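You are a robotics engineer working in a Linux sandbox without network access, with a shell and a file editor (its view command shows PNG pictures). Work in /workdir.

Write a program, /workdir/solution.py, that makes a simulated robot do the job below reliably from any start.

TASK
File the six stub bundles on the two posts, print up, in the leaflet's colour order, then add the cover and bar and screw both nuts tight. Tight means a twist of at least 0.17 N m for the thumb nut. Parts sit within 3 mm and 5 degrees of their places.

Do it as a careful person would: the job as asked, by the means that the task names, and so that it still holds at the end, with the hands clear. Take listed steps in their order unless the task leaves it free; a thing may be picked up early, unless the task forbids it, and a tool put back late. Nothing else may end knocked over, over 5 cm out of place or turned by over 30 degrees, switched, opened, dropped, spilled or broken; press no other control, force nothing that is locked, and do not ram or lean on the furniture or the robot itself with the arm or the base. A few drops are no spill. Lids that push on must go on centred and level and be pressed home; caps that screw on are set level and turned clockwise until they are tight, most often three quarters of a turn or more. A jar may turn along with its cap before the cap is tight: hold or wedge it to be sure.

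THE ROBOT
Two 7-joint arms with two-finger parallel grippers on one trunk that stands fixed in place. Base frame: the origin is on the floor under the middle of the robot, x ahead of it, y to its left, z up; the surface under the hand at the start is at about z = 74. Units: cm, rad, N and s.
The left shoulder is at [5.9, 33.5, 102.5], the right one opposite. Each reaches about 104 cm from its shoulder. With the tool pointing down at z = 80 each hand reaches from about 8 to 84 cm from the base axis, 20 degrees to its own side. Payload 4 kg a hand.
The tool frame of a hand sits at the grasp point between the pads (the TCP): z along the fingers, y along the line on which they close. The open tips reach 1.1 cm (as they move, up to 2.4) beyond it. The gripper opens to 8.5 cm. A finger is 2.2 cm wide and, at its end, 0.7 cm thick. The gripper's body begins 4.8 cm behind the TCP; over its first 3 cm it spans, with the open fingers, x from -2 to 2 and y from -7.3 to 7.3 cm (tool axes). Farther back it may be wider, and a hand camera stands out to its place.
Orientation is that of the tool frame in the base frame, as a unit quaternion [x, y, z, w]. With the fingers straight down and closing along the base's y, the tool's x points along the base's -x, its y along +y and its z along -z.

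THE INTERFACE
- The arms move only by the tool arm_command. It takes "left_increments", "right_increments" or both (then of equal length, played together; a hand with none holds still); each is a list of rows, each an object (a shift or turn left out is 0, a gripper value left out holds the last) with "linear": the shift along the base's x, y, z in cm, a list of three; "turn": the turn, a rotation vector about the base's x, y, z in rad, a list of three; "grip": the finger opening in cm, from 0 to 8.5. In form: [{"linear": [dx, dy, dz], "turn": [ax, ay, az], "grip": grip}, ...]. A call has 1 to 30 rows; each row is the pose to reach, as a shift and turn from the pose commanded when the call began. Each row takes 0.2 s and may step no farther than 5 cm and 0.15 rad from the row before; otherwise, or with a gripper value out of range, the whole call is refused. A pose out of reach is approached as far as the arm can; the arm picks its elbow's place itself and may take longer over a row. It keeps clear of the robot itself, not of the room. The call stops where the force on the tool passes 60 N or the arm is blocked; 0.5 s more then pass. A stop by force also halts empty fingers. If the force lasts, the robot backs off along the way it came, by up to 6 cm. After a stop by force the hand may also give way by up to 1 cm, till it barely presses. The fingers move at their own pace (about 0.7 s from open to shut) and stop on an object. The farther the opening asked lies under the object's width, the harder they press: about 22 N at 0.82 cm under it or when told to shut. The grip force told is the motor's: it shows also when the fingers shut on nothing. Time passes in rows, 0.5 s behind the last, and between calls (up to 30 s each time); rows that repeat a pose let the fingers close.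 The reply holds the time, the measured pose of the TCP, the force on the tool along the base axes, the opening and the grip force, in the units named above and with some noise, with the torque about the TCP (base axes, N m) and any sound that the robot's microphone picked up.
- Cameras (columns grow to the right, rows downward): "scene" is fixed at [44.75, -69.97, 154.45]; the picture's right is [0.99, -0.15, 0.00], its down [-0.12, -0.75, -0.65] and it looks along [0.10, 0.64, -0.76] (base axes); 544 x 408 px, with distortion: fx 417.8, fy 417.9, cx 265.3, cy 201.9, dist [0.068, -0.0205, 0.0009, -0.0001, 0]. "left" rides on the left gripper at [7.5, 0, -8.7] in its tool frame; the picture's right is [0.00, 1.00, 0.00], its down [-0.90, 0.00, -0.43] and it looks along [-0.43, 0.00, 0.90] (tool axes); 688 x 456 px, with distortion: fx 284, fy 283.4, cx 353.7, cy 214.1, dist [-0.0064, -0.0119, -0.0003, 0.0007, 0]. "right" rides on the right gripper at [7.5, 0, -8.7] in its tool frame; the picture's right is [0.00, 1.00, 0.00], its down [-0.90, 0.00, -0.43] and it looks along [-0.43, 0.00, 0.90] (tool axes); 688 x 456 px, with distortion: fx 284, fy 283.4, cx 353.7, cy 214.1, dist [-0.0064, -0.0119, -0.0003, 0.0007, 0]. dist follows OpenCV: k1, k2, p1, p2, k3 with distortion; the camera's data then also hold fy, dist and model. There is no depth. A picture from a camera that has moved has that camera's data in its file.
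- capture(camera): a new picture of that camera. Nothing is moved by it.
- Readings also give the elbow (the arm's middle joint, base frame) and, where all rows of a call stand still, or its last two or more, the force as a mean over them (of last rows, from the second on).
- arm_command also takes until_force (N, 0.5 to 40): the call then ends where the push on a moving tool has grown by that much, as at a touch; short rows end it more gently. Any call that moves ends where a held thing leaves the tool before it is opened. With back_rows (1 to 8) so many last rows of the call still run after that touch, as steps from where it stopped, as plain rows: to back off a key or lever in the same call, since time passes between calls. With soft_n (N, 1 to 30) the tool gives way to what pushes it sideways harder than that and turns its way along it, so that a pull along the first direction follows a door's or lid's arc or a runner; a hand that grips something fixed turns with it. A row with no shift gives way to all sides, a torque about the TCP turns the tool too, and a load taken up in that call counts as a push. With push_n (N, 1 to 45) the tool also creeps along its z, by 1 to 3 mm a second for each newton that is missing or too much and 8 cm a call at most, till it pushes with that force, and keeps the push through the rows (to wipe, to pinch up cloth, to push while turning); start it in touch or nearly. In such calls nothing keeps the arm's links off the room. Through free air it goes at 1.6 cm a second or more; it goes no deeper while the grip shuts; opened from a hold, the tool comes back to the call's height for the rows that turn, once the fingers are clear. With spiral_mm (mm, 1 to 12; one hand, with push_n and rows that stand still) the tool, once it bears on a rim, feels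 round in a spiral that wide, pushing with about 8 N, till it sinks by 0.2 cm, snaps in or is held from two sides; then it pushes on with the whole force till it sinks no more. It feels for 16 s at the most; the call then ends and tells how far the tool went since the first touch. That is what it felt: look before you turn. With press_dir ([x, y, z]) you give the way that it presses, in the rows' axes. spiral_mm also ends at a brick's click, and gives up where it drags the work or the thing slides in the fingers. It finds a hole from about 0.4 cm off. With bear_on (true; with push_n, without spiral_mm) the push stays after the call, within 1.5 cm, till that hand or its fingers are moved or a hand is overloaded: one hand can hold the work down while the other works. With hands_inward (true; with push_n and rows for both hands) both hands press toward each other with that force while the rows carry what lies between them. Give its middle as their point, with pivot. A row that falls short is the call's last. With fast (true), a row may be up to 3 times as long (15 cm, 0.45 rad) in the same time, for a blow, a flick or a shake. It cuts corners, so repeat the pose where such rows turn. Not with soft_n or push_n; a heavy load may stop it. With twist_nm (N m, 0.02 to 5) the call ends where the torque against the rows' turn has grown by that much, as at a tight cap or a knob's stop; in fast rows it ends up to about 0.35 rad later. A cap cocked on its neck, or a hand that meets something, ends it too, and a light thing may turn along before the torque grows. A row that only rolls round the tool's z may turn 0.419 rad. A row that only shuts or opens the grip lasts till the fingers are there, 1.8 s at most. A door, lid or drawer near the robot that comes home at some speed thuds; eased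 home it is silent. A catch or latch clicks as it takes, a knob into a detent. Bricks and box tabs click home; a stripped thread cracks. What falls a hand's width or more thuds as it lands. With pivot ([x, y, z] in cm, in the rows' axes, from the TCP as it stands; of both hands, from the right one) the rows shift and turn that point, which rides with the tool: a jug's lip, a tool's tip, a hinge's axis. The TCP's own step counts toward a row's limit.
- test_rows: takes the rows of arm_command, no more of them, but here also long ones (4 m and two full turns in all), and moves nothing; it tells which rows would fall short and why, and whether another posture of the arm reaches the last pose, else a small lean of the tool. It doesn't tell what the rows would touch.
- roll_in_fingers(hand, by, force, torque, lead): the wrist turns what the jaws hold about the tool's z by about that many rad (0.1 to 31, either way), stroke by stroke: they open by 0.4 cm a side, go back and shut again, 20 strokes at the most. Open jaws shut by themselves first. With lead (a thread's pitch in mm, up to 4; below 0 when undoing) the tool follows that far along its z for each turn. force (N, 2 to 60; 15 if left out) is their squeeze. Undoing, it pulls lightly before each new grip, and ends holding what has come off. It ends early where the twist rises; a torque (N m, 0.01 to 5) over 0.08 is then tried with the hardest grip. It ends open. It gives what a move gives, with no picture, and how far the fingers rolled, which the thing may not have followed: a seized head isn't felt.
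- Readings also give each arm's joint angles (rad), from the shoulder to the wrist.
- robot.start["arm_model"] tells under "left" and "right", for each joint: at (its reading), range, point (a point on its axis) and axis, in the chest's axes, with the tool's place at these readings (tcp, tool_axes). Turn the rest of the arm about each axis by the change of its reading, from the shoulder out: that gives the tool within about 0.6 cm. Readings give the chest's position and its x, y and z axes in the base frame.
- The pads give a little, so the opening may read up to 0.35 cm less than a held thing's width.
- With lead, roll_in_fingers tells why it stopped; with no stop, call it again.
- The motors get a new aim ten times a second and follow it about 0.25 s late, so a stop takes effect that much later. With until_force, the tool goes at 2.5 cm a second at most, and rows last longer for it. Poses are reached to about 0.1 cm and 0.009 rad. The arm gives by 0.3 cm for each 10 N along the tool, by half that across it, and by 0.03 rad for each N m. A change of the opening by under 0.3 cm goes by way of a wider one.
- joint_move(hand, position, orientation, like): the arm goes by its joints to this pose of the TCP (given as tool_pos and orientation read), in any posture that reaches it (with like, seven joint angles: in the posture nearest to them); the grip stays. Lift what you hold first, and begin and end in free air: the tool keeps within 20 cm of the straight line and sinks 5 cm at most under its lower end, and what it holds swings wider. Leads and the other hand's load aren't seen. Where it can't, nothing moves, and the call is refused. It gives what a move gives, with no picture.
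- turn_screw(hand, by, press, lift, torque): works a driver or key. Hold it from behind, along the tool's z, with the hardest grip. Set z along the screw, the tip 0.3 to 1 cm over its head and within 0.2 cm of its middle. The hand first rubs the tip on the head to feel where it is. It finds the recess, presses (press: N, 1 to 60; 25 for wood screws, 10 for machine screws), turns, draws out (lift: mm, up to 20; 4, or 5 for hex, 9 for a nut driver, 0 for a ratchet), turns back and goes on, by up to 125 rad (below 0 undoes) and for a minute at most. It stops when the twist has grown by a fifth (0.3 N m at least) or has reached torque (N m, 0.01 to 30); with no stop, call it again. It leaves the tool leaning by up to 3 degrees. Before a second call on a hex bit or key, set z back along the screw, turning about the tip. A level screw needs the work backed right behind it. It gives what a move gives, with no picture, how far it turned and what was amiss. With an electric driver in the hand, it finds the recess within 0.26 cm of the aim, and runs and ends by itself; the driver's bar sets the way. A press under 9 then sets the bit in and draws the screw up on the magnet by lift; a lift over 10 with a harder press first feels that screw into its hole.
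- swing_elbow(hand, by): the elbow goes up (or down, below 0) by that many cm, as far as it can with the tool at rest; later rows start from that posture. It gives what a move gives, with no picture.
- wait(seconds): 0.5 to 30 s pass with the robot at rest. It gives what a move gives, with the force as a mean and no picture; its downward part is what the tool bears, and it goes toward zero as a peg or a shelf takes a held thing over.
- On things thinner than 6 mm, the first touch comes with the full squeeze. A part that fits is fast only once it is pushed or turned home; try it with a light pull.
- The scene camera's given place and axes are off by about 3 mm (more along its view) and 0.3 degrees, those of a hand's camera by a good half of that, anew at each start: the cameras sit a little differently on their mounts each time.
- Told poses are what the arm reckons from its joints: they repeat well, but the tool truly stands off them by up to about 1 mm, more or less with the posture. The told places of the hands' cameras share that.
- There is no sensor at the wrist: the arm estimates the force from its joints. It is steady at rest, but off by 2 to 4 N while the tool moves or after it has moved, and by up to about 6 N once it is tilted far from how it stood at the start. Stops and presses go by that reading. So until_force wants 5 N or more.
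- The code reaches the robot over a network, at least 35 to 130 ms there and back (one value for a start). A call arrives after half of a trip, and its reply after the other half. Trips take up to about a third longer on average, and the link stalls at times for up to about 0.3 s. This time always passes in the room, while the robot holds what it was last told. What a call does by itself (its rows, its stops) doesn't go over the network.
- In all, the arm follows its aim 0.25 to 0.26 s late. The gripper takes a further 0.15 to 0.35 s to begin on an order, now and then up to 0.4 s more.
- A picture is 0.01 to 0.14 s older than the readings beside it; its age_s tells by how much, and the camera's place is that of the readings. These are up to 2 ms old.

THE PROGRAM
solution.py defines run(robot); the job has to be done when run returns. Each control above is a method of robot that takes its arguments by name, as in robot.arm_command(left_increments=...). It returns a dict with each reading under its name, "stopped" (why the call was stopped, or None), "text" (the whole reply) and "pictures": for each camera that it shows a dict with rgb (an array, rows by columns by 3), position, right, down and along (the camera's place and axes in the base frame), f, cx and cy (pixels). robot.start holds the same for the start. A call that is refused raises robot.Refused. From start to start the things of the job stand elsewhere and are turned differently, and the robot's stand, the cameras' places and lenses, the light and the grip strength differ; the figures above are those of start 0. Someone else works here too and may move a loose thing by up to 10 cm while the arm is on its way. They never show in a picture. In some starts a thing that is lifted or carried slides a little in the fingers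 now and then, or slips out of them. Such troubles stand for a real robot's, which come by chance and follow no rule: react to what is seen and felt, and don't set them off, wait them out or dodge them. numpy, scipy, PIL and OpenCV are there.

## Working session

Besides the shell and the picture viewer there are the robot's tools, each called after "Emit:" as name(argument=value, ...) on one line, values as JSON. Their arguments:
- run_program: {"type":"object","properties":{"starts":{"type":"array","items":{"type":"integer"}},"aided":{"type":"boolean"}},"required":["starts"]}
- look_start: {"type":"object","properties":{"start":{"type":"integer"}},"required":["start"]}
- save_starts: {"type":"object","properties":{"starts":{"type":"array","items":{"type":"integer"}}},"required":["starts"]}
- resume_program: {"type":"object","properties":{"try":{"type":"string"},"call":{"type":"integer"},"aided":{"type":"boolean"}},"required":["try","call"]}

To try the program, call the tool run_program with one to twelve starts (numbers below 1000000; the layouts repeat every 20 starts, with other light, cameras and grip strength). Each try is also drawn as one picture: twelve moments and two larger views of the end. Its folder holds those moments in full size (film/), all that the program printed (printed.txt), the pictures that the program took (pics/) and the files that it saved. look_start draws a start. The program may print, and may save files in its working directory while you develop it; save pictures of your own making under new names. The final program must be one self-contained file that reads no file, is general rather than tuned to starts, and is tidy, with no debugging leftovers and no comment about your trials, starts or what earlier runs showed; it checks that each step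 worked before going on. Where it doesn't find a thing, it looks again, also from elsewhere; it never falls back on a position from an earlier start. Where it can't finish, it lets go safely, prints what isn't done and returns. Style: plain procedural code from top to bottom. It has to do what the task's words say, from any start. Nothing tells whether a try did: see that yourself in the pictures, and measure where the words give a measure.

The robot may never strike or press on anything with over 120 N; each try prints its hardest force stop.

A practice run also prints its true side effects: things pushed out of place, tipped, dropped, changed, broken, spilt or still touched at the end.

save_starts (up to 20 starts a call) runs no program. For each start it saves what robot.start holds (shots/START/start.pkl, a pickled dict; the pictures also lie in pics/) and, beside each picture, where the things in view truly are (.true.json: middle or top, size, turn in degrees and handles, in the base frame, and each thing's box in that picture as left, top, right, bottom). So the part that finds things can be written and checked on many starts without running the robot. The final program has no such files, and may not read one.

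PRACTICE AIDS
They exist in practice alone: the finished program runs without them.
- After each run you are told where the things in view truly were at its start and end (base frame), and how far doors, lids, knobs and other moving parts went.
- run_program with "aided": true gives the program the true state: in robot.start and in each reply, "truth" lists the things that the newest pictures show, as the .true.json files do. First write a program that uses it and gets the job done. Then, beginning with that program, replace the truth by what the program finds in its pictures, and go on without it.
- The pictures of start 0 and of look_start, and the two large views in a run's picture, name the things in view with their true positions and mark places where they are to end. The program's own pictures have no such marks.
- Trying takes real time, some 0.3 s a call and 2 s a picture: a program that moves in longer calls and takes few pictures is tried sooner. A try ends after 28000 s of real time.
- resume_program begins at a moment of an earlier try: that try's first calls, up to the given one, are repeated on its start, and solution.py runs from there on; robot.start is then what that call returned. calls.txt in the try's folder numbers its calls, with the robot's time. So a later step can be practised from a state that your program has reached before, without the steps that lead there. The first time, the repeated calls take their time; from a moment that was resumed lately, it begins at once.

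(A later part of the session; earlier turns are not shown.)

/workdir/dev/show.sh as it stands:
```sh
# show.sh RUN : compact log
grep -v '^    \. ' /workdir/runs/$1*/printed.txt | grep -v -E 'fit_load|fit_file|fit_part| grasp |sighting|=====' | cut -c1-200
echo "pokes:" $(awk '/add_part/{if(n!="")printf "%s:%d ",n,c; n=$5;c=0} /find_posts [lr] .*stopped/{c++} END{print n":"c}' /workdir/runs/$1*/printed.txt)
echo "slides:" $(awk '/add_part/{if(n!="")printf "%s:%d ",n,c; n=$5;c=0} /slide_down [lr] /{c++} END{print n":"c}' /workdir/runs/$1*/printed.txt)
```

Emit:
run_program(starts=[9,2,14], aided=true)

```text
start 9: the program ran to its end; ended at 928 s after 438 calls; force stops 0; side effects: none; picture: runs/008_start9/film.png
truly, at the start (base frame, cm): two-post bill file middle [70.0, -12.6, 78.4], turned -80.0 degrees; blue stub bundle middle [44.6, -45.1, 74.4], turned 179.0 degrees; yellow stub bundle middle [49.8, -13.7, 74.4], turned 158.0 degrees; orange stub bundle middle [70.3, -43.5, 74.4], turned -80.0 degrees; green stub bundle middle [71.7, 31.1, 74.4], turned 144.0 degrees; pink stub bundle middle [64.8, 7.3, 74.4], turned -84.0 degrees; purple stub bundle middle [60.1, -37.2, 74.4], turned -95.0 degrees; red file cover middle [82.2, 11.1, 75.3], turned -123.0 degrees; clamp bar middle [88.1, 7.2, 75.4], turned -123.0 degrees; thumb nut middle [52.8, -28.4, 74.7], turned 33.0 degrees; thumb nut middle [56.5, -23.8, 74.7], turned 176.0 degrees
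truly, at the end (base frame, cm): two-post bill file middle [70.0, -12.6, 78.4], turned -80.0 degrees; red file cover middle [70.0, -12.6, 80.9], turned -81.0 degrees; clamp bar middle [88.8, 6.8, 76.0], turned -125.0 degrees; thumb nut middle [52.8, -28.4, 74.7], turned 33.0 degrees; thumb nut middle [56.5, -23.8, 74.7], turned 176.0 degrees
14 74.52 y51.4 t0.0) 5.5s
bar: no hand can get at it; trying again
    . 401 look_from_above>travel r [70.37, -15.62, 88.4] w8.47 g0 F[1.5, -0.8, 0.2] Tz0.00 q7=1.71 856.9s  
[402 857s] sighting file (69.95 -12.66 75.36 y-80.4 t0.0) 0.5s
    . 403 look_from_above>travel r [82.1, -0.48, 96.37] w8.47 g0 F[0.4, 3.0, 1.3] Tz-0.03 q7=1.85 859.8s  
[404 860s] sighting bar (90.71 7.14 74.43 y55.1 t0.0) 2.6s
bar: no hand can get at it; trying again
    . 405 look_from_above>travel r [71.64, -15.16, 88.39] w8.47 g0 F[0.7, 0.1, -1.2] Tz0.05 q7=2.11 864.5s  
[406 864s] sighting file (69.97 -12.62 75.41 y-80.4 t0.0) 0.4s
    . 407 look_from_above>travel r [82.82, 0.87, 96.51] w8.47 g0 F[0.7, 1.3, -0.7] Tz0.03 q7=2.23 867.3s  
[408 867s] sighting bar False 2.7s
    . 409 survey>travel r [63.98, -13.96, 104.02] w8.47 g0 F[1.2, 1.2, 0.4] Tz0.06 q7=3.00 872.4s  
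    . 411 survey>travel r [40.98, -14.04, 108.05] w8.47 g0 F[1.2, 0.7, -0.4] Tz0.01 q7=2.80 874.5s  
    . 413 survey>travel r [52.08, -37.95, 105.92] w8.47 g0 F[-0.1, -0.5, -0.5] Tz0.01 q7=2.94 876.7s  
    . 415 park>travel r [35.94, -48.98, 102.51] w8.47 g0 F[-0.2, -0.1, 0.5] Tz0.08 q7=2.59 878.8s  
    . 416 survey>travel l [64.03, 13.98, 103.97] w8.51 g0 F[0.7, -0.4, 0.6] Tz0.06 q7=2.91 882.5s  
    . 418 survey>travel l [41.02, 14.01, 108.0] w8.51 g0 F[0.0, 0.5, 1.2] Tz-0.01 q7=2.75 884.6s  
    . 420 survey>travel l [51.99, 38.05, 106.02] w8.51 g0 F[1.3, 0.3, 1.4] Tz-0.07 q7=2.89 887.0s  
[421 887s] sighting bar False 20.6s
    . 422 survey>travel l [66.01, 30.01, 95.9] w8.51 g0 F[-0.4, 1.2, -0.6] Tz-0.15 q7=2.88 909.5s  
    . 424 survey>travel l [61.95, 3.98, 96.04] w8.51 g0 F[-0.7, 0.2, 2.3] Tz-0.08 q7=2.37 911.9s  
    . 426 survey>travel l [40.01, 8.0, 99.99] w8.51 g0 F[0.3, 0.3, 1.4] Tz-0.13 q7=1.62 914.0s  
    . 428 survey>travel l [39.95, 40.0, 100.0] w8.51 g0 F[-0.1, -1.1, 2.0] Tz-0.09 q7=2.02 916.6s  
    . 430 park>travel l [36.01, 49.01, 102.55] w8.51 g0 F[2.1, 0.5, 0.1] Tz-0.12 q7=2.25 918.1s  
    . 431 survey>travel r [66.07, -30.01, 96.0] w8.47 g0 F[0.7, 1.9, 0.9] Tz0.03 q7=2.88 920.8s  
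    . 433 survey>travel r [61.99, -3.95, 96.03] w8.47 g0 F[0.9, 0.5, 0.7] Tz0.05 q7=2.37 923.1s  
    . 435 survey>travel r [39.96, -8.01, 99.98] w8.47 g0 F[1.0, 0.6, 0.3] Tz0.00 q7=1.59 925.3s  
    . 437 survey>travel r [40.01, -40.03, 99.96] w8.47 g0 F[0.3, 1.1, -1.0] Tz0.09 q7=2.00 928.0s  
[438 928s] sighting bar False 25.3s
Stopped: not found: bar. Not done: bar, first nut, second nut.
[438 928s] END

start 2: the program ran to its end; ended at 588 s after 374 calls; force stops 0; side effects: none; picture: runs/008_start2/film.png
truly, at the start (base frame, cm): two-post bill file middle [51.3, -29.3, 78.4], turned 2.0 degrees; blue stub bundle middle [65.8, -47.3, 74.4], turned 163.0 degrees; yellow stub bundle middle [55.9, 23.3, 74.4], turned 54.0 degrees; orange stub bundle middle [76.3, -32.8, 74.4], turned 70.0 degrees; green stub bundle middle [73.4, 28.7, 74.4], turned 148.0 degrees; pink stub bundle middle [42.8, 3.3, 74.4], turned 153.0 degrees; purple stub bundle middle [70.8, -10.1, 74.4], turned -81.0 degrees; red file cover middle [79.1, 11.9, 75.3], turned -90.0 degrees; clamp bar middle [86.2, 11.9, 75.4], turned -90.0 degrees; thumb nut middle [53.6, -14.5, 74.7], turned -86.0 degrees; thumb nut middle [74.4, -21.0, 74.7], turned -79.0 degrees; cover rest middle [81.9, 11.9, 74.6], turned -90.0 degrees
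truly, at the end (base frame, cm): two-post bill file middle [51.3, -29.3, 78.4], turned 2.0 degrees; blue stub bundle middle [51.2, -29.3, 75.8], turned 2.0 degrees; yellow stub bundle middle [51.2, -29.3, 76.7], turned 2.0 degrees; orange stub bundle middle [51.2, -29.3, 77.6], turned 2.0 degrees; green stub bundle middle [51.2, -29.2, 78.5], turned 2.0 degrees; pink stub bundle middle [51.3, -29.2, 79.4], turned 2.0 degrees; purple stub bundle middle [51.2, -29.3, 80.3], turned 2.0 degrees; red file cover middle [51.2, -29.3, 80.9], turned 2.0 degrees; clamp bar middle [51.1, -27.7, 81.3], turned -178.0 degrees; thumb nut middle [54.7, -27.6, 82.7], turned -110.0 degrees; thumb nut middle [47.7, -27.8, 82.7], turned -73.0 degrees
12 q7=-0.15 566.0s  
[356 566s] lies_at first nut True TRUE thumb  [47.7, -27.8] top83.4 y-73.0 t0
[356 566s] =========== add_part second nut
[356 566s] grasp second nut right [ 53.44 -14.46  76.59] lean [ 0. -0.  0.] yaw -150 0.1s
    . 357 approach>travel r [53.48, -14.43, 82.48] w5.97 g0 F[-1.6, 0.6, 1.1] Tz-0.08 q7=-0.01 568.0s  
[358 568s] fit_part second nut (53.58 -14.43 75.43 y0.3 t0.0) b1.00 moved 0.15 TRUE thumb  [53.6, -14.5] top75.4 y-86.0 t0
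[358 568s] grasp second nut right [ 53.58 -14.43  76.59] lean [ 0. -0.  0.] yaw -150 0.1s
    . 359 pick_up>travel r [53.6, -14.34, 78.95] w3.76 g0 F[-1.2, 1.0, 0.9] Tz-0.14 q7=-0.02 569.6s  
    . 360 pick_up r [53.57, -14.41, 76.25] w3.80 g0 F[-2.3, 1.5, 2.1] Tz-0.05 q7=-0.02 572.5s stopped in row 11 (right hand): touch; the commanded pose now lies on the row's line, as far along as the tool got 
    . 361 pick_up r [53.6, -14.41, 76.46] w3.76 g0 F[-1.9, 1.6, 0.7] Tz-0.01 q7=-0.02 573.2s  
    . 362 pick_up>set_grip r [53.55, -14.49, 76.51] w2.32 g26 F[-2.0, 1.7, 1.3] Tz-0.04 q7=-0.02 574.6s  
[363 575s] fit_load second nut held [ 0.07 -0.04  1.1 ] [  -0.14    0.01 -149.76] (53.55 -14.46 75.40 y0.3 t0.4) TRUE thumb  [53.6, -14.5] top75.4 y-81.0 t0
    . 364 pick_up r [53.5, -14.55, 80.0] w2.32 g26 F[-1.5, 2.3, 1.5] Tz-0.04 q7=-0.00 575.9s  
    . 365 look_beside_load>travel r [43.36, -33.6, 87.02] w2.32 g26 F[-2.8, 2.3, 0.3] Tz-0.18 q7=-0.01 578.0s  
[366 578s] fit_load second nut held [ 0.07 -0.04  1.1 ] [  -0.09   -0.01 -149.76] (43.39 -33.55 85.94 y-27.7 t0.3) TRUE thumb  [43.5, -33.6] top85.9 y-109.0 t1
[366 578s] fit_file (51.23 -29.19 75.46 y2.1 t0.0) b0.73 moved 0.05 TRUE two-po [51.3, -29.3] top82.8 y2.0 t0
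    . 367 find_posts r [54.65, -27.44, 86.96] w2.32 g26 F[-0.8, 0.5, 0.3] Tz-0.02 q7=-0.13 579.5s  
    . 368 find_posts>centre_on r [54.63, -27.52, 85.69] w2.32 g25 F[-2.1, 0.2, 1.1] Tz-0.01 q7=-0.13 580.5s  
    . 369 find_posts r [54.63, -27.53, 84.67] w2.32 g26 F[-2.6, -0.5, 0.6] Tz-0.08 q7=-0.13 582.6s  
    . 370 slide_down r [54.61, -27.57, 84.5] w2.32 g26 F[-2.5, -1.8, 4.3] Tz-0.09 q7=-0.14 583.4s  
    . 371 let_go>set_grip r [54.61, -27.55, 84.26] w3.72 g0 F[-2.9, -0.2, 0.3] Tz-0.09 q7=-0.14 584.5s  
    . 372 rise r [54.6, -27.53, 86.57] w3.72 g0 F[-1.9, 1.8, -0.1] Tz-0.06 q7=-0.13 585.5s  
[373 586s] lies_at second nut True TRUE thumb  [54.7, -27.6] top83.4 y-110.0 t0
    . 374 park>travel r [35.98, -49.02, 102.43] w3.72 g0 F[-2.1, 1.9, 1.7] Tz0.02 q7=-0.09 588.0s  
[374 588s] END

start 14: the program ran to its end; ended at 266 s after 163 calls; force stops 0; side effects: none; picture: runs/008_start14/film.png
truly, at the start (base frame, cm): two-post bill file middle [60.8, -1.9, 78.4], turned -159.0 degrees; blue stub bundle middle [47.0, -28.2, 74.4], turned 169.0 degrees; yellow stub bundle middle [80.3, 1.5, 74.4], turned -92.0 degrees; orange stub bundle middle [78.0, -26.1, 74.4], turned 88.0 degrees; green stub bundle middle [48.9, 25.7, 74.4], turned 129.0 degrees; pink stub bundle middle [72.1, 42.1, 74.4], turned 17.0 degrees; purple stub bundle middle [65.4, -18.5, 74.4], turned 51.0 degrees; red file cover middle [66.5, 19.5, 75.3], turned -88.0 degrees; clamp bar middle [73.6, 19.8, 75.4], turned -88.0 degrees; thumb nut middle [66.2, -34.3, 74.7], turned -7.0 degrees; thumb nut middle [68.7, -29.4, 74.7], turned -137.0 degrees; cover rest middle [69.3, 19.6, 74.6], turned -88.0 degrees
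truly, at the end (base frame, cm): two-post bill file middle [60.8, -1.9, 78.4], turned -159.0 degrees; blue stub bundle middle [60.7, -2.0, 75.8], turned -160.0 degrees; yellow stub bundle middle [60.8, -2.0, 76.7], turned -159.0 degrees; orange stub bundle middle [58.0, 5.4, 74.4], turned -158.0 degrees; green stub bundle middle [48.9, 25.7, 74.4], turned 129.0 degrees; pink stub bundle middle [72.1, 42.1, 74.4], turned 17.0 degrees; purple stub bundle middle [65.4, -18.5, 74.4], turned 51.0 degrees; red file cover middle [66.5, 19.5, 75.3], turned -88.0 degrees; clamp bar middle [73.6, 19.8, 75.4], turned -88.0 degrees; thumb nut middle [66.2, -34.3, 74.7], turned -7.0 degrees; thumb nut middle [68.7, -29.4, 74.7], turned -137.0 degrees; cover rest middle [69.3, 19.6, 74.6], turned -88.0 degrees
.31 74.87 y-157.9 t0.0) 0.1s
orange: no hand can get at it; trying again
    . 140 look_from_above>travel r [57.83, -1.21, 88.39] w8.53 g0 F[1.1, -0.6, 1.7] Tz0.07 q7=-0.79 223.4s  
[141 223s] sighting file (60.74 -1.98 75.40 y-159.2 t0.0) 0.5s
    . 142 look_from_above>travel r [54.91, 5.72, 98.96] w8.53 g0 F[-0.2, -0.2, -0.4] Tz-0.06 q7=-0.81 225.4s  
[143 225s] sighting orange (57.93 5.34 74.89 y-157.9 t0.0) 0.1s
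orange: no hand can get at it; trying again
    . 144 look_from_above>travel r [57.86, -1.14, 88.37] w8.53 g0 F[-0.2, -1.5, 2.0] Tz-0.09 q7=-0.81 231.6s  
[145 232s] sighting file (60.72 -1.99 75.41 y-159.2 t0.0) 0.5s
    . 146 look_from_above>travel r [55.04, 5.87, 98.99] w8.53 g0 F[0.1, -2.5, 2.3] Tz-0.02 q7=-0.83 233.7s  
[147 234s] sighting orange (57.91 5.32 74.90 y-157.9 t0.0) 0.2s
orange: no hand can get at it; trying again
    . 148 look_from_above>travel r [57.84, -1.1, 88.35] w8.53 g0 F[0.4, -1.7, 1.0] Tz0.17 q7=-0.84 240.3s  
[149 240s] sighting file (60.72 -1.97 75.41 y-159.2 t0.0) 0.5s
    . 150 look_from_above>travel r [54.97, 5.93, 98.91] w8.53 g0 F[-1.7, -2.7, 1.9] Tz0.03 q7=-0.86 243.0s  
[151 243s] sighting orange (57.90 5.31 74.88 y-157.9 t0.0) 0.1s
orange: no hand can get at it; trying again
    . 152 look_from_above>travel r [57.92, -0.92, 88.4] w8.53 g0 F[0.7, -0.2, 1.2] Tz0.07 q7=-0.86 248.7s  
[153 249s] sighting file (60.74 -1.99 75.39 y-159.2 t0.0) 0.5s
    . 154 look_from_above>travel r [54.97, 6.02, 98.99] w8.53 g0 F[0.1, -0.6, 1.2] Tz-0.18 q7=-0.88 250.6s  
[155 251s] sighting orange (57.92 5.32 74.88 y-157.9 t0.0) 0.1s
orange: no hand can get at it; trying again
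    . 156 look_from_above>travel r [57.86, -0.94, 88.41] w8.53 g0 F[0.4, -0.3, 1.9] Tz-0.12 q7=-0.88 256.0s  
[157 256s] sighting file (60.73 -1.98 75.41 y-159.2 t0.0) 0.5s
    . 158 look_from_above>travel r [55.03, 6.1, 99.04] w8.53 g0 F[1.0, 0.2, 2.0] Tz0.02 q7=-0.90 257.9s  
[159 258s] sighting orange (57.91 5.32 74.88 y-157.9 t0.0) 0.1s
orange: no hand can get at it; trying again
    . 160 look_from_above>travel r [58.0, -0.94, 88.36] w8.53 g0 F[0.5, -2.9, 2.5] Tz-0.04 q7=-0.90 263.7s  
[161 264s] sighting file (60.72 -1.96 75.41 y-159.2 t0.0) 0.5s
    . 162 look_from_above>travel r [55.02, 6.12, 98.94] w8.53 g0 F[-1.0, -1.3, -0.3] Tz-0.02 q7=-0.92 265.8s  
[163 266s] sighting orange (57.93 5.34 74.88 y-157.9 t0.0) 0.2s
Stopped: orange could not be put on the file. Not done: orange, green, pink, purple, cover, bar, first nut, second nut.
[163 266s] END
```

```bash
cd /workdir; ls -d --time-style=full-iso -l runs/*/view_003.pkl; for r in 008 009 010; do echo == $r; sh dev/show.sh $r; done
```

```text
-rw-r--r-- 1 agent agent 947606 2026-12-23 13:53:20.023083210 +0000 runs/006_start16/view_003.pkl
-rw-r--r-- 1 agent agent 948149 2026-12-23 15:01:37.756219771 +0000 runs/008_start14/view_003.pkl
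-rw-r--r-- 1 agent agent 948414 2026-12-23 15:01:40.643560009 +0000 runs/008_start2/view_003.pkl
== 008
/workdir/runs/008_start14/printed.txt:[3 5s] leaflet ('(99.11 -13.18 87.59 y-89.5 t60.2)', ['blue', 'yellow', 'orange', 'green', 'pink', 'purple'])
/workdir/runs/008_start14/printed.txt:[19 38s] table 74.02600000000001
/workdir/runs/008_start14/printed.txt:[29 49s] calibration left [ 0.05 -0.01  0.   -0.07  0.12 -0.1   0.09 -0.78 -1.89]
/workdir/runs/008_start14/printed.txt:[40 64s] calibration right [-0.21 -0.11 -0.09  0.02  0.17 -0.04  0.2  -0.95 -1.03]
/workdir/runs/008_start14/printed.txt:[61 94s] lies_at blue True TRUE blue s [60.7, -2.0] top76.3 y-160.0 t0
/workdir/runs/008_start14/printed.txt:yellow: it left the fingers; trying again
/workdir/runs/008_start14/printed.txt:[105 156s] lies_at yellow True TRUE yellow [60.8, -2.0] top77.2 y-159.0 t0
/workdir/runs/008_start14/printed.txt:orange: it left the fingers; trying again
/workdir/runs/008_start14/printed.txt:orange: no hand can get at it; trying again
/workdir/runs/008_start14/printed.txt:orange: no hand can get at it; trying again
/workdir/runs/008_start14/printed.txt:orange: no hand can get at it; trying again
/workdir/runs/008_start14/printed.txt:orange: no hand can get at it; trying again
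/workdir/runs/008_start14/printed.txt:orange: no hand can get at it; trying again
/workdir/runs/008_start14/printed.txt:orange: no hand can get at it; trying again
/workdir/runs/008_start14/printed.txt:orange: no hand can get at it; trying again
/workdir/runs/008_start14/printed.txt:orange: no hand can get at it; trying again
/workdir/runs/008_start14/printed.txt:orange: no hand can get at it; trying again
/workdir/runs/008_start14/printed.txt:orange: no hand can get at it; trying again
/workdir/runs/008_start14/printed.txt:orange: no hand can get at it; trying again
/workdir/runs/008_start14/printed.txt:Stopped: orange could not be put on the file. Not done: orange, green, pink, purple, cover, bar, first nut, second nut.
/workdir/runs/008_start14/printed.txt:[163 266s] END
/workdir/runs/008_start2/printed.txt:[3 5s] leaflet ('(96.91 -13.18 87.33 y-90.1 t60.0)', ['blue', 'yellow', 'orange', 'green', 'pink', 'purple'])
/workdir/runs/008_start2/printed.txt:[19 50s] table 74.0936
/workdir/runs/008_start2/printed.txt:[29 61s] calibration left [ 0.19 -0.01  0.29 -0.05 -0.14 -0.01 -0.14  0.08 -0.08]
/workdir/runs/008_start2/printed.txt:[40 78s] calibration right [ 0.06  0.   -0.16 -0.07 -0.08 -0.02 -0.15 -0.82 -1.16]
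/workdir/runs/008_start2/printed.txt:[74 131s] lies_at blue True TRUE blue s [51.2, -29.3] top76.3 y2.0 t0
/workdir/runs/008_start2/printed.txt:[106 182s] lies_at yellow True TRUE yellow [51.2, -29.4] top77.2 y2.0 t0
/workdir/runs/008_start2/printed.txt:[125 208s] lies_at orange True TRUE orange [51.2, -29.3] top78.1 y2.0 t0
/workdir/runs/008_start2/printed.txt:[159 266s] lies_at green True TRUE green  [51.2, -29.2] top79.0 y2.0 t0
/workdir/runs/008_start2/printed.txt:pink: it left the fingers; trying again
/workdir/runs/008_start2/printed.txt:[193 313s] lies_at pink True TRUE pink s [51.3, -29.3] top79.9 y2.0 t0
/workdir/runs/008_start2/printed.txt:purple: it left the fingers; trying again
/workdir/runs/008_start2/printed.txt:[224 354s] lies_at purple True TRUE purple [51.2, -29.4] top80.8 y2.0 t0
/workdir/runs/008_start2/printed.txt:cover: the fingers did not close on it; trying again
/workdir/runs/008_start2/printed.txt:cover: the fingers did not close on it; trying again
/workdir/runs/008_start2/printed.txt:cover: the fingers did not close on it; trying again
/workdir/runs/008_start2/printed.txt:cover: the fingers did not close on it; trying again
/workdir/runs/008_start2/printed.txt:[303 485s] lies_at cover True TRUE red fi [51.2, -29.3] top81.1 y2.0 t0
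/workdir/runs/008_start2/printed.txt:bar: it left the fingers; trying again
/workdir/runs/008_start2/printed.txt:[337 542s] lies_at bar True TRUE clamp  [51.1, -27.7] top81.6 y-178.0 t0
/workdir/runs/008_start2/printed.txt:[356 566s] lies_at first nut True TRUE thumb  [47.7, -27.8] top83.4 y-73.0 t0
/workdir/runs/008_start2/printed.txt:[373 586s] lies_at second nut True TRUE thumb  [54.7, -27.6] top83.4 y-110.0 t0
/workdir/runs/008_start2/printed.txt:[374 588s] END
/workdir/runs/008_start9/printed.txt:[5 15s] leaflet ('(95.23 -27.00 87.40 y-87.4 t59.9)', ['blue', 'yellow', 'orange', 'green', 'pink', 'purple'])
/workdir/runs/008_start9/printed.txt:[21 64s] table 74.0136
/workdir/runs/008_start9/printed.txt:[31 76s] calibration left [ 0.21 -0.08  0.12  0.02 -0.08 -0.02  0.3  -0.02 -0.87]
/workdir/runs/008_start9/printed.txt:[42 94s] calibration right [ 0.02  0.13  0.06 -0.09 -0.03  0.06  0.11 -0.63  0.27]
/workdir/runs/008_start9/printed.txt:[62 124s] lies_at blue True TRUE blue s [70.0, -12.6] top76.3 y-80.0 t0
/workdir/runs/008_start9/printed.txt:[81 153s] lies_at yellow True TRUE yellow [70.0, -12.6] top77.2 y-80.0 t0
/workdir/runs/008_start9/printed.txt:[99 180s] lies_at orange True TRUE orange [70.0, -12.6] top78.1 y-80.0 t0
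/workdir/runs/008_start9/printed.txt:[133 239s] lies_at green True TRUE green  [70.0, -12.7] top79.0 y-81.0 t0
/workdir/runs/008_start9/printed.txt:[152 263s] lies_at pink True TRUE pink s [70.0, -12.6] top79.9 y-80.0 t0
/workdir/runs/008_start9/printed.txt:[170 286s] lies_at purple True TRUE purple [70.0, -12.6] top80.8 y-81.0 t0
/workdir/runs/008_start9/printed.txt:[200 329s] lies_at cover True TRUE red fi [70.0, -12.6] top81.1 y-81.0 t0
/workdir/runs/008_start9/printed.txt:bar: the left arm fell short of its goal; trying again
/workdir/runs/008_start9/printed.txt:bar: the fingers did not close on it; trying again
/workdir/runs/008_start9/printed.txt:bar: not found: bar; trying again
/workdir/runs/008_start9/printed.txt:bar: it could not be made out from near by; trying again
/workdir/runs/008_start9/printed.txt:bar: no hand can get at it; trying again
/workdir/runs/008_start9/printed.txt:bar: no hand can get at it; trying again
/workdir/runs/008_start9/printed.txt:bar: no hand can get at it; trying again
/workdir/runs/008_start9/printed.txt:bar: no hand can get at it; trying again
/workdir/runs/008_start9/printed.txt:bar: no hand can get at it; trying again
/workdir/runs/008_start9/printed.txt:Stopped: not found: bar. Not done: bar, first nut, second nut.
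/workdir/runs/008_start9/printed.txt:[438 928s] END
pokes: blue:0 yellow:0 orange:0 blue:0 yellow:0 orange:0 green:0 pink:0 purple:0 cover:0 bar:0 first:0 second:0 blue:0 yellow:0 orange:0 green:0 pink:0 purple:0 cover:0 bar:0
slides: blue:1 yellow:1 orange:0 blue:1 yellow:1 orange:1 green:1 pink:3 purple:1 cover:1 bar:1 first:1 second:1 blue:1 yellow:1 orange:1 green:1 pink:1 purple:1 cover:1 bar:0
== 009
pokes:
slides:
== 010
pokes:
slides:grep: /workdir/runs/009*/printed.txt: No such file or directory
awk: fatal: cannot open file `/workdir/runs/009*/printed.txt' for reading: No such file or directory
awk: fatal: cannot open file `/workdir/runs/009*/printed.txt' for reading: No such file or directory
grep: /workdir/runs/010*/printed.txt: No such file or directory
awk: fatal: cannot open file `/workdir/runs/010*/printed.txt' for reading: No such file or directory
awk: fatal: cannot open file `/workdir/runs/010*/printed.txt' for reading: No such file or directory
```

```bash
cd /workdir; for s in 2 14 9; do echo; echo $s; ls -la --time-style=full-iso runs/008_start$s/job_* runs/008_start$s/printed.txt | awk '{print $7,$9}' | sed 's/runs.*\///' | cut -c1-8,19-30 | tr '\n' ' '; ls runs/008_start$s | wc -l; du -sh runs/008_start$s; done; df -h /workdir | tail -1
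cat > dev/part.sh <<'E'
# part.sh RUNDIR FROM TO
awk -v a=$2 -v b=$3 '{ if ($1==".") n=$2; else if ($1 ~ /^\[[0-9]+$/) n=substr($1,2); if (n+0>=a && n+0<=b) print }' /workdir/runs/$1/printed.txt | sed 's/; the commanded.*//; s/^    //; s/ (left hand)//; s/ (right hand)//' | cut -c1-190
E
sh dev/part.sh 008_start14 61 122
```

```text
2
15:03:47 job_042.pkl 15:05:04 job_074.pkl 15:06:18 job_106.pkl 15:07:08 job_125.pkl 15:08:48 job_159.pkl 15:10:38 job_193.pkl 15:12:05 job_224.pkl 15:19:07 job_303.pkl 15:23:12 job_337.pkl 15:25:23 job_356.pkl 15:27:13 printed.txt 174
125M	runs/008_start2

14
15:03:27 job_042.pkl 15:04:10 job_061.pkl 15:05:47 job_105.pkl 15:09:25 printed.txt 83
82M	runs/008_start14

9
15:04:03 job_044.pkl 15:04:48 job_062.pkl 15:05:33 job_081.pkl 15:06:16 job_099.pkl 15:07:53 job_133.pkl 15:08:42 job_152.pkl 15:09:31 job_170.pkl 15:11:14 job_200.pkl 15:49:17 printed.txt 226
210M	runs/008_start9
/dev/vda        252G  2.0G   80G   3% /
[61 94s] lies_at blue True TRUE blue s [60.7, -2.0] top76.3 y-160.0 t0
[61 94s] =========== add_part yellow
[61 94s] grasp yellow right [80.05 -1.01 76.66] lean [30.85 -6.01  0.  ] yaw -90 0.2s
. 62 approach>travel r [79.41, -4.16, 81.75] w6.92 g0 F[-1.6, -1.7, -0.4] Tz0.15 q7=1.39 98.3s  
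[63 98s] fit_part yellow (80.27 1.38 74.87 y-91.4 t0.1) b1.00 moved 0.08 TRUE yellow [80.3, 1.5] top74.9 y-92.0 t0
[63 98s] grasp yellow right [79.99 -1.01 76.66] lean [30.85 -6.01  0.  ] yaw -90 0.2s
. 64 pick_up>travel r [79.79, -1.92, 78.33] w6.92 g0 F[-0.2, -0.6, 0.3] Tz0.06 q7=1.39 99.8s  
. 65 pick_up r [80.0, -1.08, 76.35] w6.92 g1 F[0.1, -0.9, 2.0] Tz0.26 q7=1.39 102.7s stopped in row 10: touch
. 66 pick_up r [79.94, -0.92, 76.56] w6.92 g0 F[0.7, 0.6, 0.4] Tz0.21 q7=1.39 103.4s  
. 67 pick_up>set_grip r [79.95, -0.93, 76.58] w5.64 g30 F[-0.2, 0.3, 0.7] Tz0.12 q7=1.39 104.8s  
[68 105s] fit_load yellow held [1.26 0.04 2.67] [  5.69 -30.95   1.56] (80.23 1.43 74.92 y-91.5 t0.2) TRUE yellow [80.2, 1.5] top74.9 y-92.0 t0
. 69 pick_up r [79.79, -0.93, 79.89] w5.64 g30 F[0.8, -2.5, -1.4] Tz0.34 q7=1.36 106.0s  
. 70 put_down>travel r [64.56, -6.26, 87.22] w4.72 g0 F[0.2, 1.1, 1.7] Tz0.15 q7=1.50 108.9s stopped in row 8: the held thing left the tool
yellow: it left the fingers; trying again
. 71 let_go>set_grip r [64.6, -6.13, 87.27] w6.92 g0 F[-2.3, 1.3, 0.5] Tz-0.02 q7=1.50 110.0s  
. 72 look_from_above>travel r [62.09, -4.58, 88.49] w8.53 g0 F[-0.4, -0.1, 1.6] Tz0.02 q7=1.34 112.0s  
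[73 112s] sighting file (60.74 -1.94 75.40 y-159.2 t0.0) 0.5s
. 74 look_from_above>travel r [64.87, -6.73, 98.88] w8.53 g0 F[0.7, -0.2, -0.5] Tz0.02 q7=1.27 114.1s  
[75 114s] sighting yellow (78.33 -2.11 74.89 y-96.9 t0.0) 0.1s
[75 114s] grasp yellow right [78.22 -1.87 76.49] lean [16.63 -5.8   0.  ] yaw -96 0.1s
. 76 approach>travel r [77.58, -3.64, 82.19] w6.92 g0 F[-1.2, 0.2, 1.3] Tz0.19 q7=1.12 116.4s  
[77 116s] fit_part yellow (78.28 -2.10 74.96 y-97.0 t0.0) b1.00 moved 0.06 TRUE yellow [78.3, -2.0] top74.9 y-97.0 t0
[77 116s] grasp yellow right [78.17 -1.87 76.49] lean [16.62 -5.83  0.  ] yaw -96 0.1s
. 78 pick_up>travel r [77.97, -2.34, 78.31] w6.92 g0 F[0.3, -2.0, 0.5] Tz0.43 q7=1.13 117.8s  
. 79 pick_up r [78.22, -1.86, 76.13] w6.96 g2 F[-0.5, -1.2, 6.1] Tz0.23 q7=1.14 120.5s  
. 80 pick_up r [78.18, -1.87, 76.16] w6.92 g1 F[1.9, -1.1, 3.9] Tz0.31 q7=1.13 121.5s  
. 81 pick_up>set_grip r [78.1, -1.82, 76.45] w5.64 g37 F[0.4, -2.4, 7.7] Tz0.31 q7=1.12 123.4s  
[82 123s] fit_load yellow held [-0.57  0.03  1.37] [  4.04 -17.12   0.2 ] (78.22 -2.05 74.95 y-96.6 t0.3) TRUE yellow [78.2, -2.0] top74.9 y-97.0 t0
. 83 pick_up r [78.04, -1.79, 79.5] w5.64 g36 F[1.1, -2.4, 0.6] Tz0.12 q7=1.11 124.7s  
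. 84 put_down>travel r [52.16, 8.09, 79.67] w5.64 g36 F[0.9, 0.1, 1.6] Tz0.04 q7=-0.39 128.8s  
. 85 put_down r [52.18, 8.08, 76.61] w5.64 g36 F[0.0, -2.4, 0.1] Tz0.18 q7=-0.40 131.5s stopped in row 10: touch
. 86 let_go>set_grip r [52.18, 8.08, 76.61] w6.87 g0 F[-0.2, -2.6, -0.3] Tz0.20 q7=-0.40 132.5s  
. 87 put_down r [51.06, 7.49, 80.41] w6.92 g0 F[-0.2, -0.9, -0.5] Tz0.05 q7=-0.40 133.6s  
[87 134s] grasp yellow right [52.08  7.98 76.03] lean [ 0. -0.  0.] yaw -150 0.1s
. 88 approach>travel r [52.05, 8.05, 81.96] w6.87 g0 F[-1.3, -1.6, 2.5] Tz0.06 q7=-0.27 135.1s  
[89 135s] fit_part yellow (52.05 7.94 74.90 y-150.3 t0.0) b1.00 moved 0.06 TRUE yellow [52.1, 8.0] top74.9 y-150.0 t0
[89 135s] grasp yellow right [52.05  7.94 76.03] lean [ 0. -0.  0.] yaw -150 0.1s
. 90 pick_up>travel r [52.05, 7.94, 77.94] w6.87 g0 F[0.6, 0.2, 1.4] Tz0.02 q7=-0.27 136.3s  
. 91 pick_up r [52.15, 7.94, 75.65] w6.92 g0 F[0.7, -0.7, 2.1] Tz0.12 q7=-0.27 139.3s stopped in row 11: touch
. 92 pick_up r [51.95, 7.92, 75.95] w6.92 g0 F[0.5, -0.1, 1.8] Tz-0.05 q7=-0.27 140.0s  
. 93 pick_up>set_grip r [51.95, 7.92, 75.96] w5.60 g30 F[0.9, 0.6, 2.4] Tz-0.06 q7=-0.26 141.4s  
[94 141s] fit_load yellow held [0.16 0.01 1.03] [-0.05 -0.26  0.4 ] (52.04 7.98 74.93 y-150.2 t0.2) TRUE yellow [52.0, 8.0] top74.9 y-150.0 t0
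. 95 pick_up r [51.87, 7.94, 79.51] w5.60 g29 F[-0.3, -1.2, 1.3] Tz-0.08 q7=-0.26 142.7s  
. 96 look_beside_load>travel r [54.88, 7.55, 86.65] w5.60 g30 F[-0.2, -1.1, 0.1] Tz-0.10 q7=-0.35 143.8s  
[97 144s] fit_load yellow held [0.16 0.01 1.04] [-0.06 -0.25  0.38] (55.00 7.58 85.57 y-159.1 t0.4) TRUE yellow [55.0, 7.6] top85.6 y-159.0 t0
[97 144s] fit_file (60.77 -1.98 75.40 y-159.2 t0.0) b0.92 moved 0.06 TRUE two-po [60.8, -1.9] top82.8 y-159.0 t0
. 98 find_posts r [60.66, -2.02, 86.27] w5.60 g30 F[-0.6, 0.1, 1.0] Tz-0.11 q7=-0.18 145.3s  
. 99 find_posts>centre_on r [60.58, -2.07, 85.02] w5.60 g30 F[0.8, -1.0, 0.4] Tz-0.05 q7=-0.18 146.2s  
. 100 find_posts>centre_on r [60.59, -2.06, 85.03] w5.60 g29 F[0.5, -1.0, -0.4] Tz-0.05 q7=-0.18 147.2s  
. 101 find_posts r [60.62, -2.05, 84.05] w5.60 g30 F[0.3, -1.3, 0.4] Tz0.00 q7=-0.18 149.2s  
. 102 slide_down r [60.65, -2.01, 78.3] w5.60 g30 F[0.1, -0.8, 5.5] Tz-0.11 q7=-0.18 152.9s  
. 103 let_go>set_grip r [60.63, -2.03, 78.29] w6.92 g0 F[0.9, -1.2, 1.0] Tz-0.08 q7=-0.18 154.5s  
. 104 rise r [60.6, -2.02, 86.51] w6.92 g0 F[0.4, 0.6, 1.2] Tz0.00 q7=-0.18 155.7s  
[105 156s] lies_at yellow True TRUE yellow [60.8, -2.0] top77.2 y-159.0 t0
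[105 156s] =========== add_part orange
[105 156s] grasp orange right [ 77.97 -26.2   76.03] lean [ 0. -0.  0.] yaw 88 0.1s
. 106 approach>travel r [77.93, -26.23, 81.89] w6.92 g0 F[-0.2, -1.2, 3.1] Tz0.05 q7=-1.65 160.1s  
[107 160s] fit_part orange (77.91 -26.14 74.91 y88.0 t0.0) b1.00 moved 0.09 TRUE orange [78.0, -26.1] top74.9 y88.0 t0
[107 160s] grasp orange right [ 77.91 -26.14  76.03] lean [ 0. -0.  0.] yaw 88 0.1s
. 108 pick_up>travel r [77.87, -26.16, 77.93] w6.92 g0 F[0.3, -0.8, 2.4] Tz0.00 q7=-1.64 161.6s  
. 109 pick_up r [77.93, -26.14, 75.63] w6.92 g1 F[-0.8, -1.0, 2.9] Tz0.13 q7=-1.64 164.5s stopped in row 11: touch
. 110 pick_up r [77.86, -26.17, 75.91] w6.92 g0 F[-0.3, -1.2, 3.1] Tz0.04 q7=-1.64 165.3s  
. 111 pick_up>set_grip r [77.88, -26.15, 75.99] w5.60 g30 F[0.0, -1.9, 3.4] Tz0.06 q7=-1.64 166.4s  
[112 166s] fit_load orange held [0.02 0.01 1.04] [ 0.06 -0.2  -0.03] (77.84 -26.16 74.91 y88.0 t0.0) TRUE orange [77.9, -26.1] top74.9 y88.0 t0
. 113 pick_up r [77.87, -26.14, 79.54] w5.60 g29 F[0.1, -4.1, -0.2] Tz0.11 q7=-1.65 167.7s  
. 114 look_beside_load>travel r [57.36, 4.14, 86.77] w4.72 g0 F[-1.9, 1.4, 1.1] Tz0.22 q7=-0.49 171.7s stopped in row 17: the held thing left the tool
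orange: it left the fingers; trying again
. 115 let_go>set_grip r [57.63, 3.77, 86.73] w6.92 g0 F[-0.1, -0.2, 0.4] Tz0.11 q7=-0.50 173.0s  
. 116 look_from_above>travel r [58.0, -2.42, 88.43] w8.53 g0 F[1.0, -2.3, 1.3] Tz-0.03 q7=-0.53 174.6s  
[117 175s] sighting file (60.70 -1.95 75.41 y-159.2 t0.0) 0.5s
. 118 look_from_above>travel r [54.37, 3.84, 98.95] w8.53 g0 F[0.6, -1.0, 1.4] Tz-0.13 q7=-0.56 176.6s  
[119 177s] sighting orange (57.90 5.32 74.89 y-157.9 t0.0) 0.1s
orange: no hand can get at it; trying again
. 120 look_from_above>travel r [57.7, -1.87, 88.41] w8.53 g0 F[-0.4, -0.6, 1.6] Tz-0.05 q7=-0.58 183.1s  
[121 183s] sighting file (60.71 -1.98 75.40 y-159.2 t0.0) 0.4s
. 122 look_from_above>travel r [54.9, 5.24, 98.97] w8.53 g0 F[0.9, -1.7, 0.8] Tz-0.26 q7=-0.62 185.0s  
```

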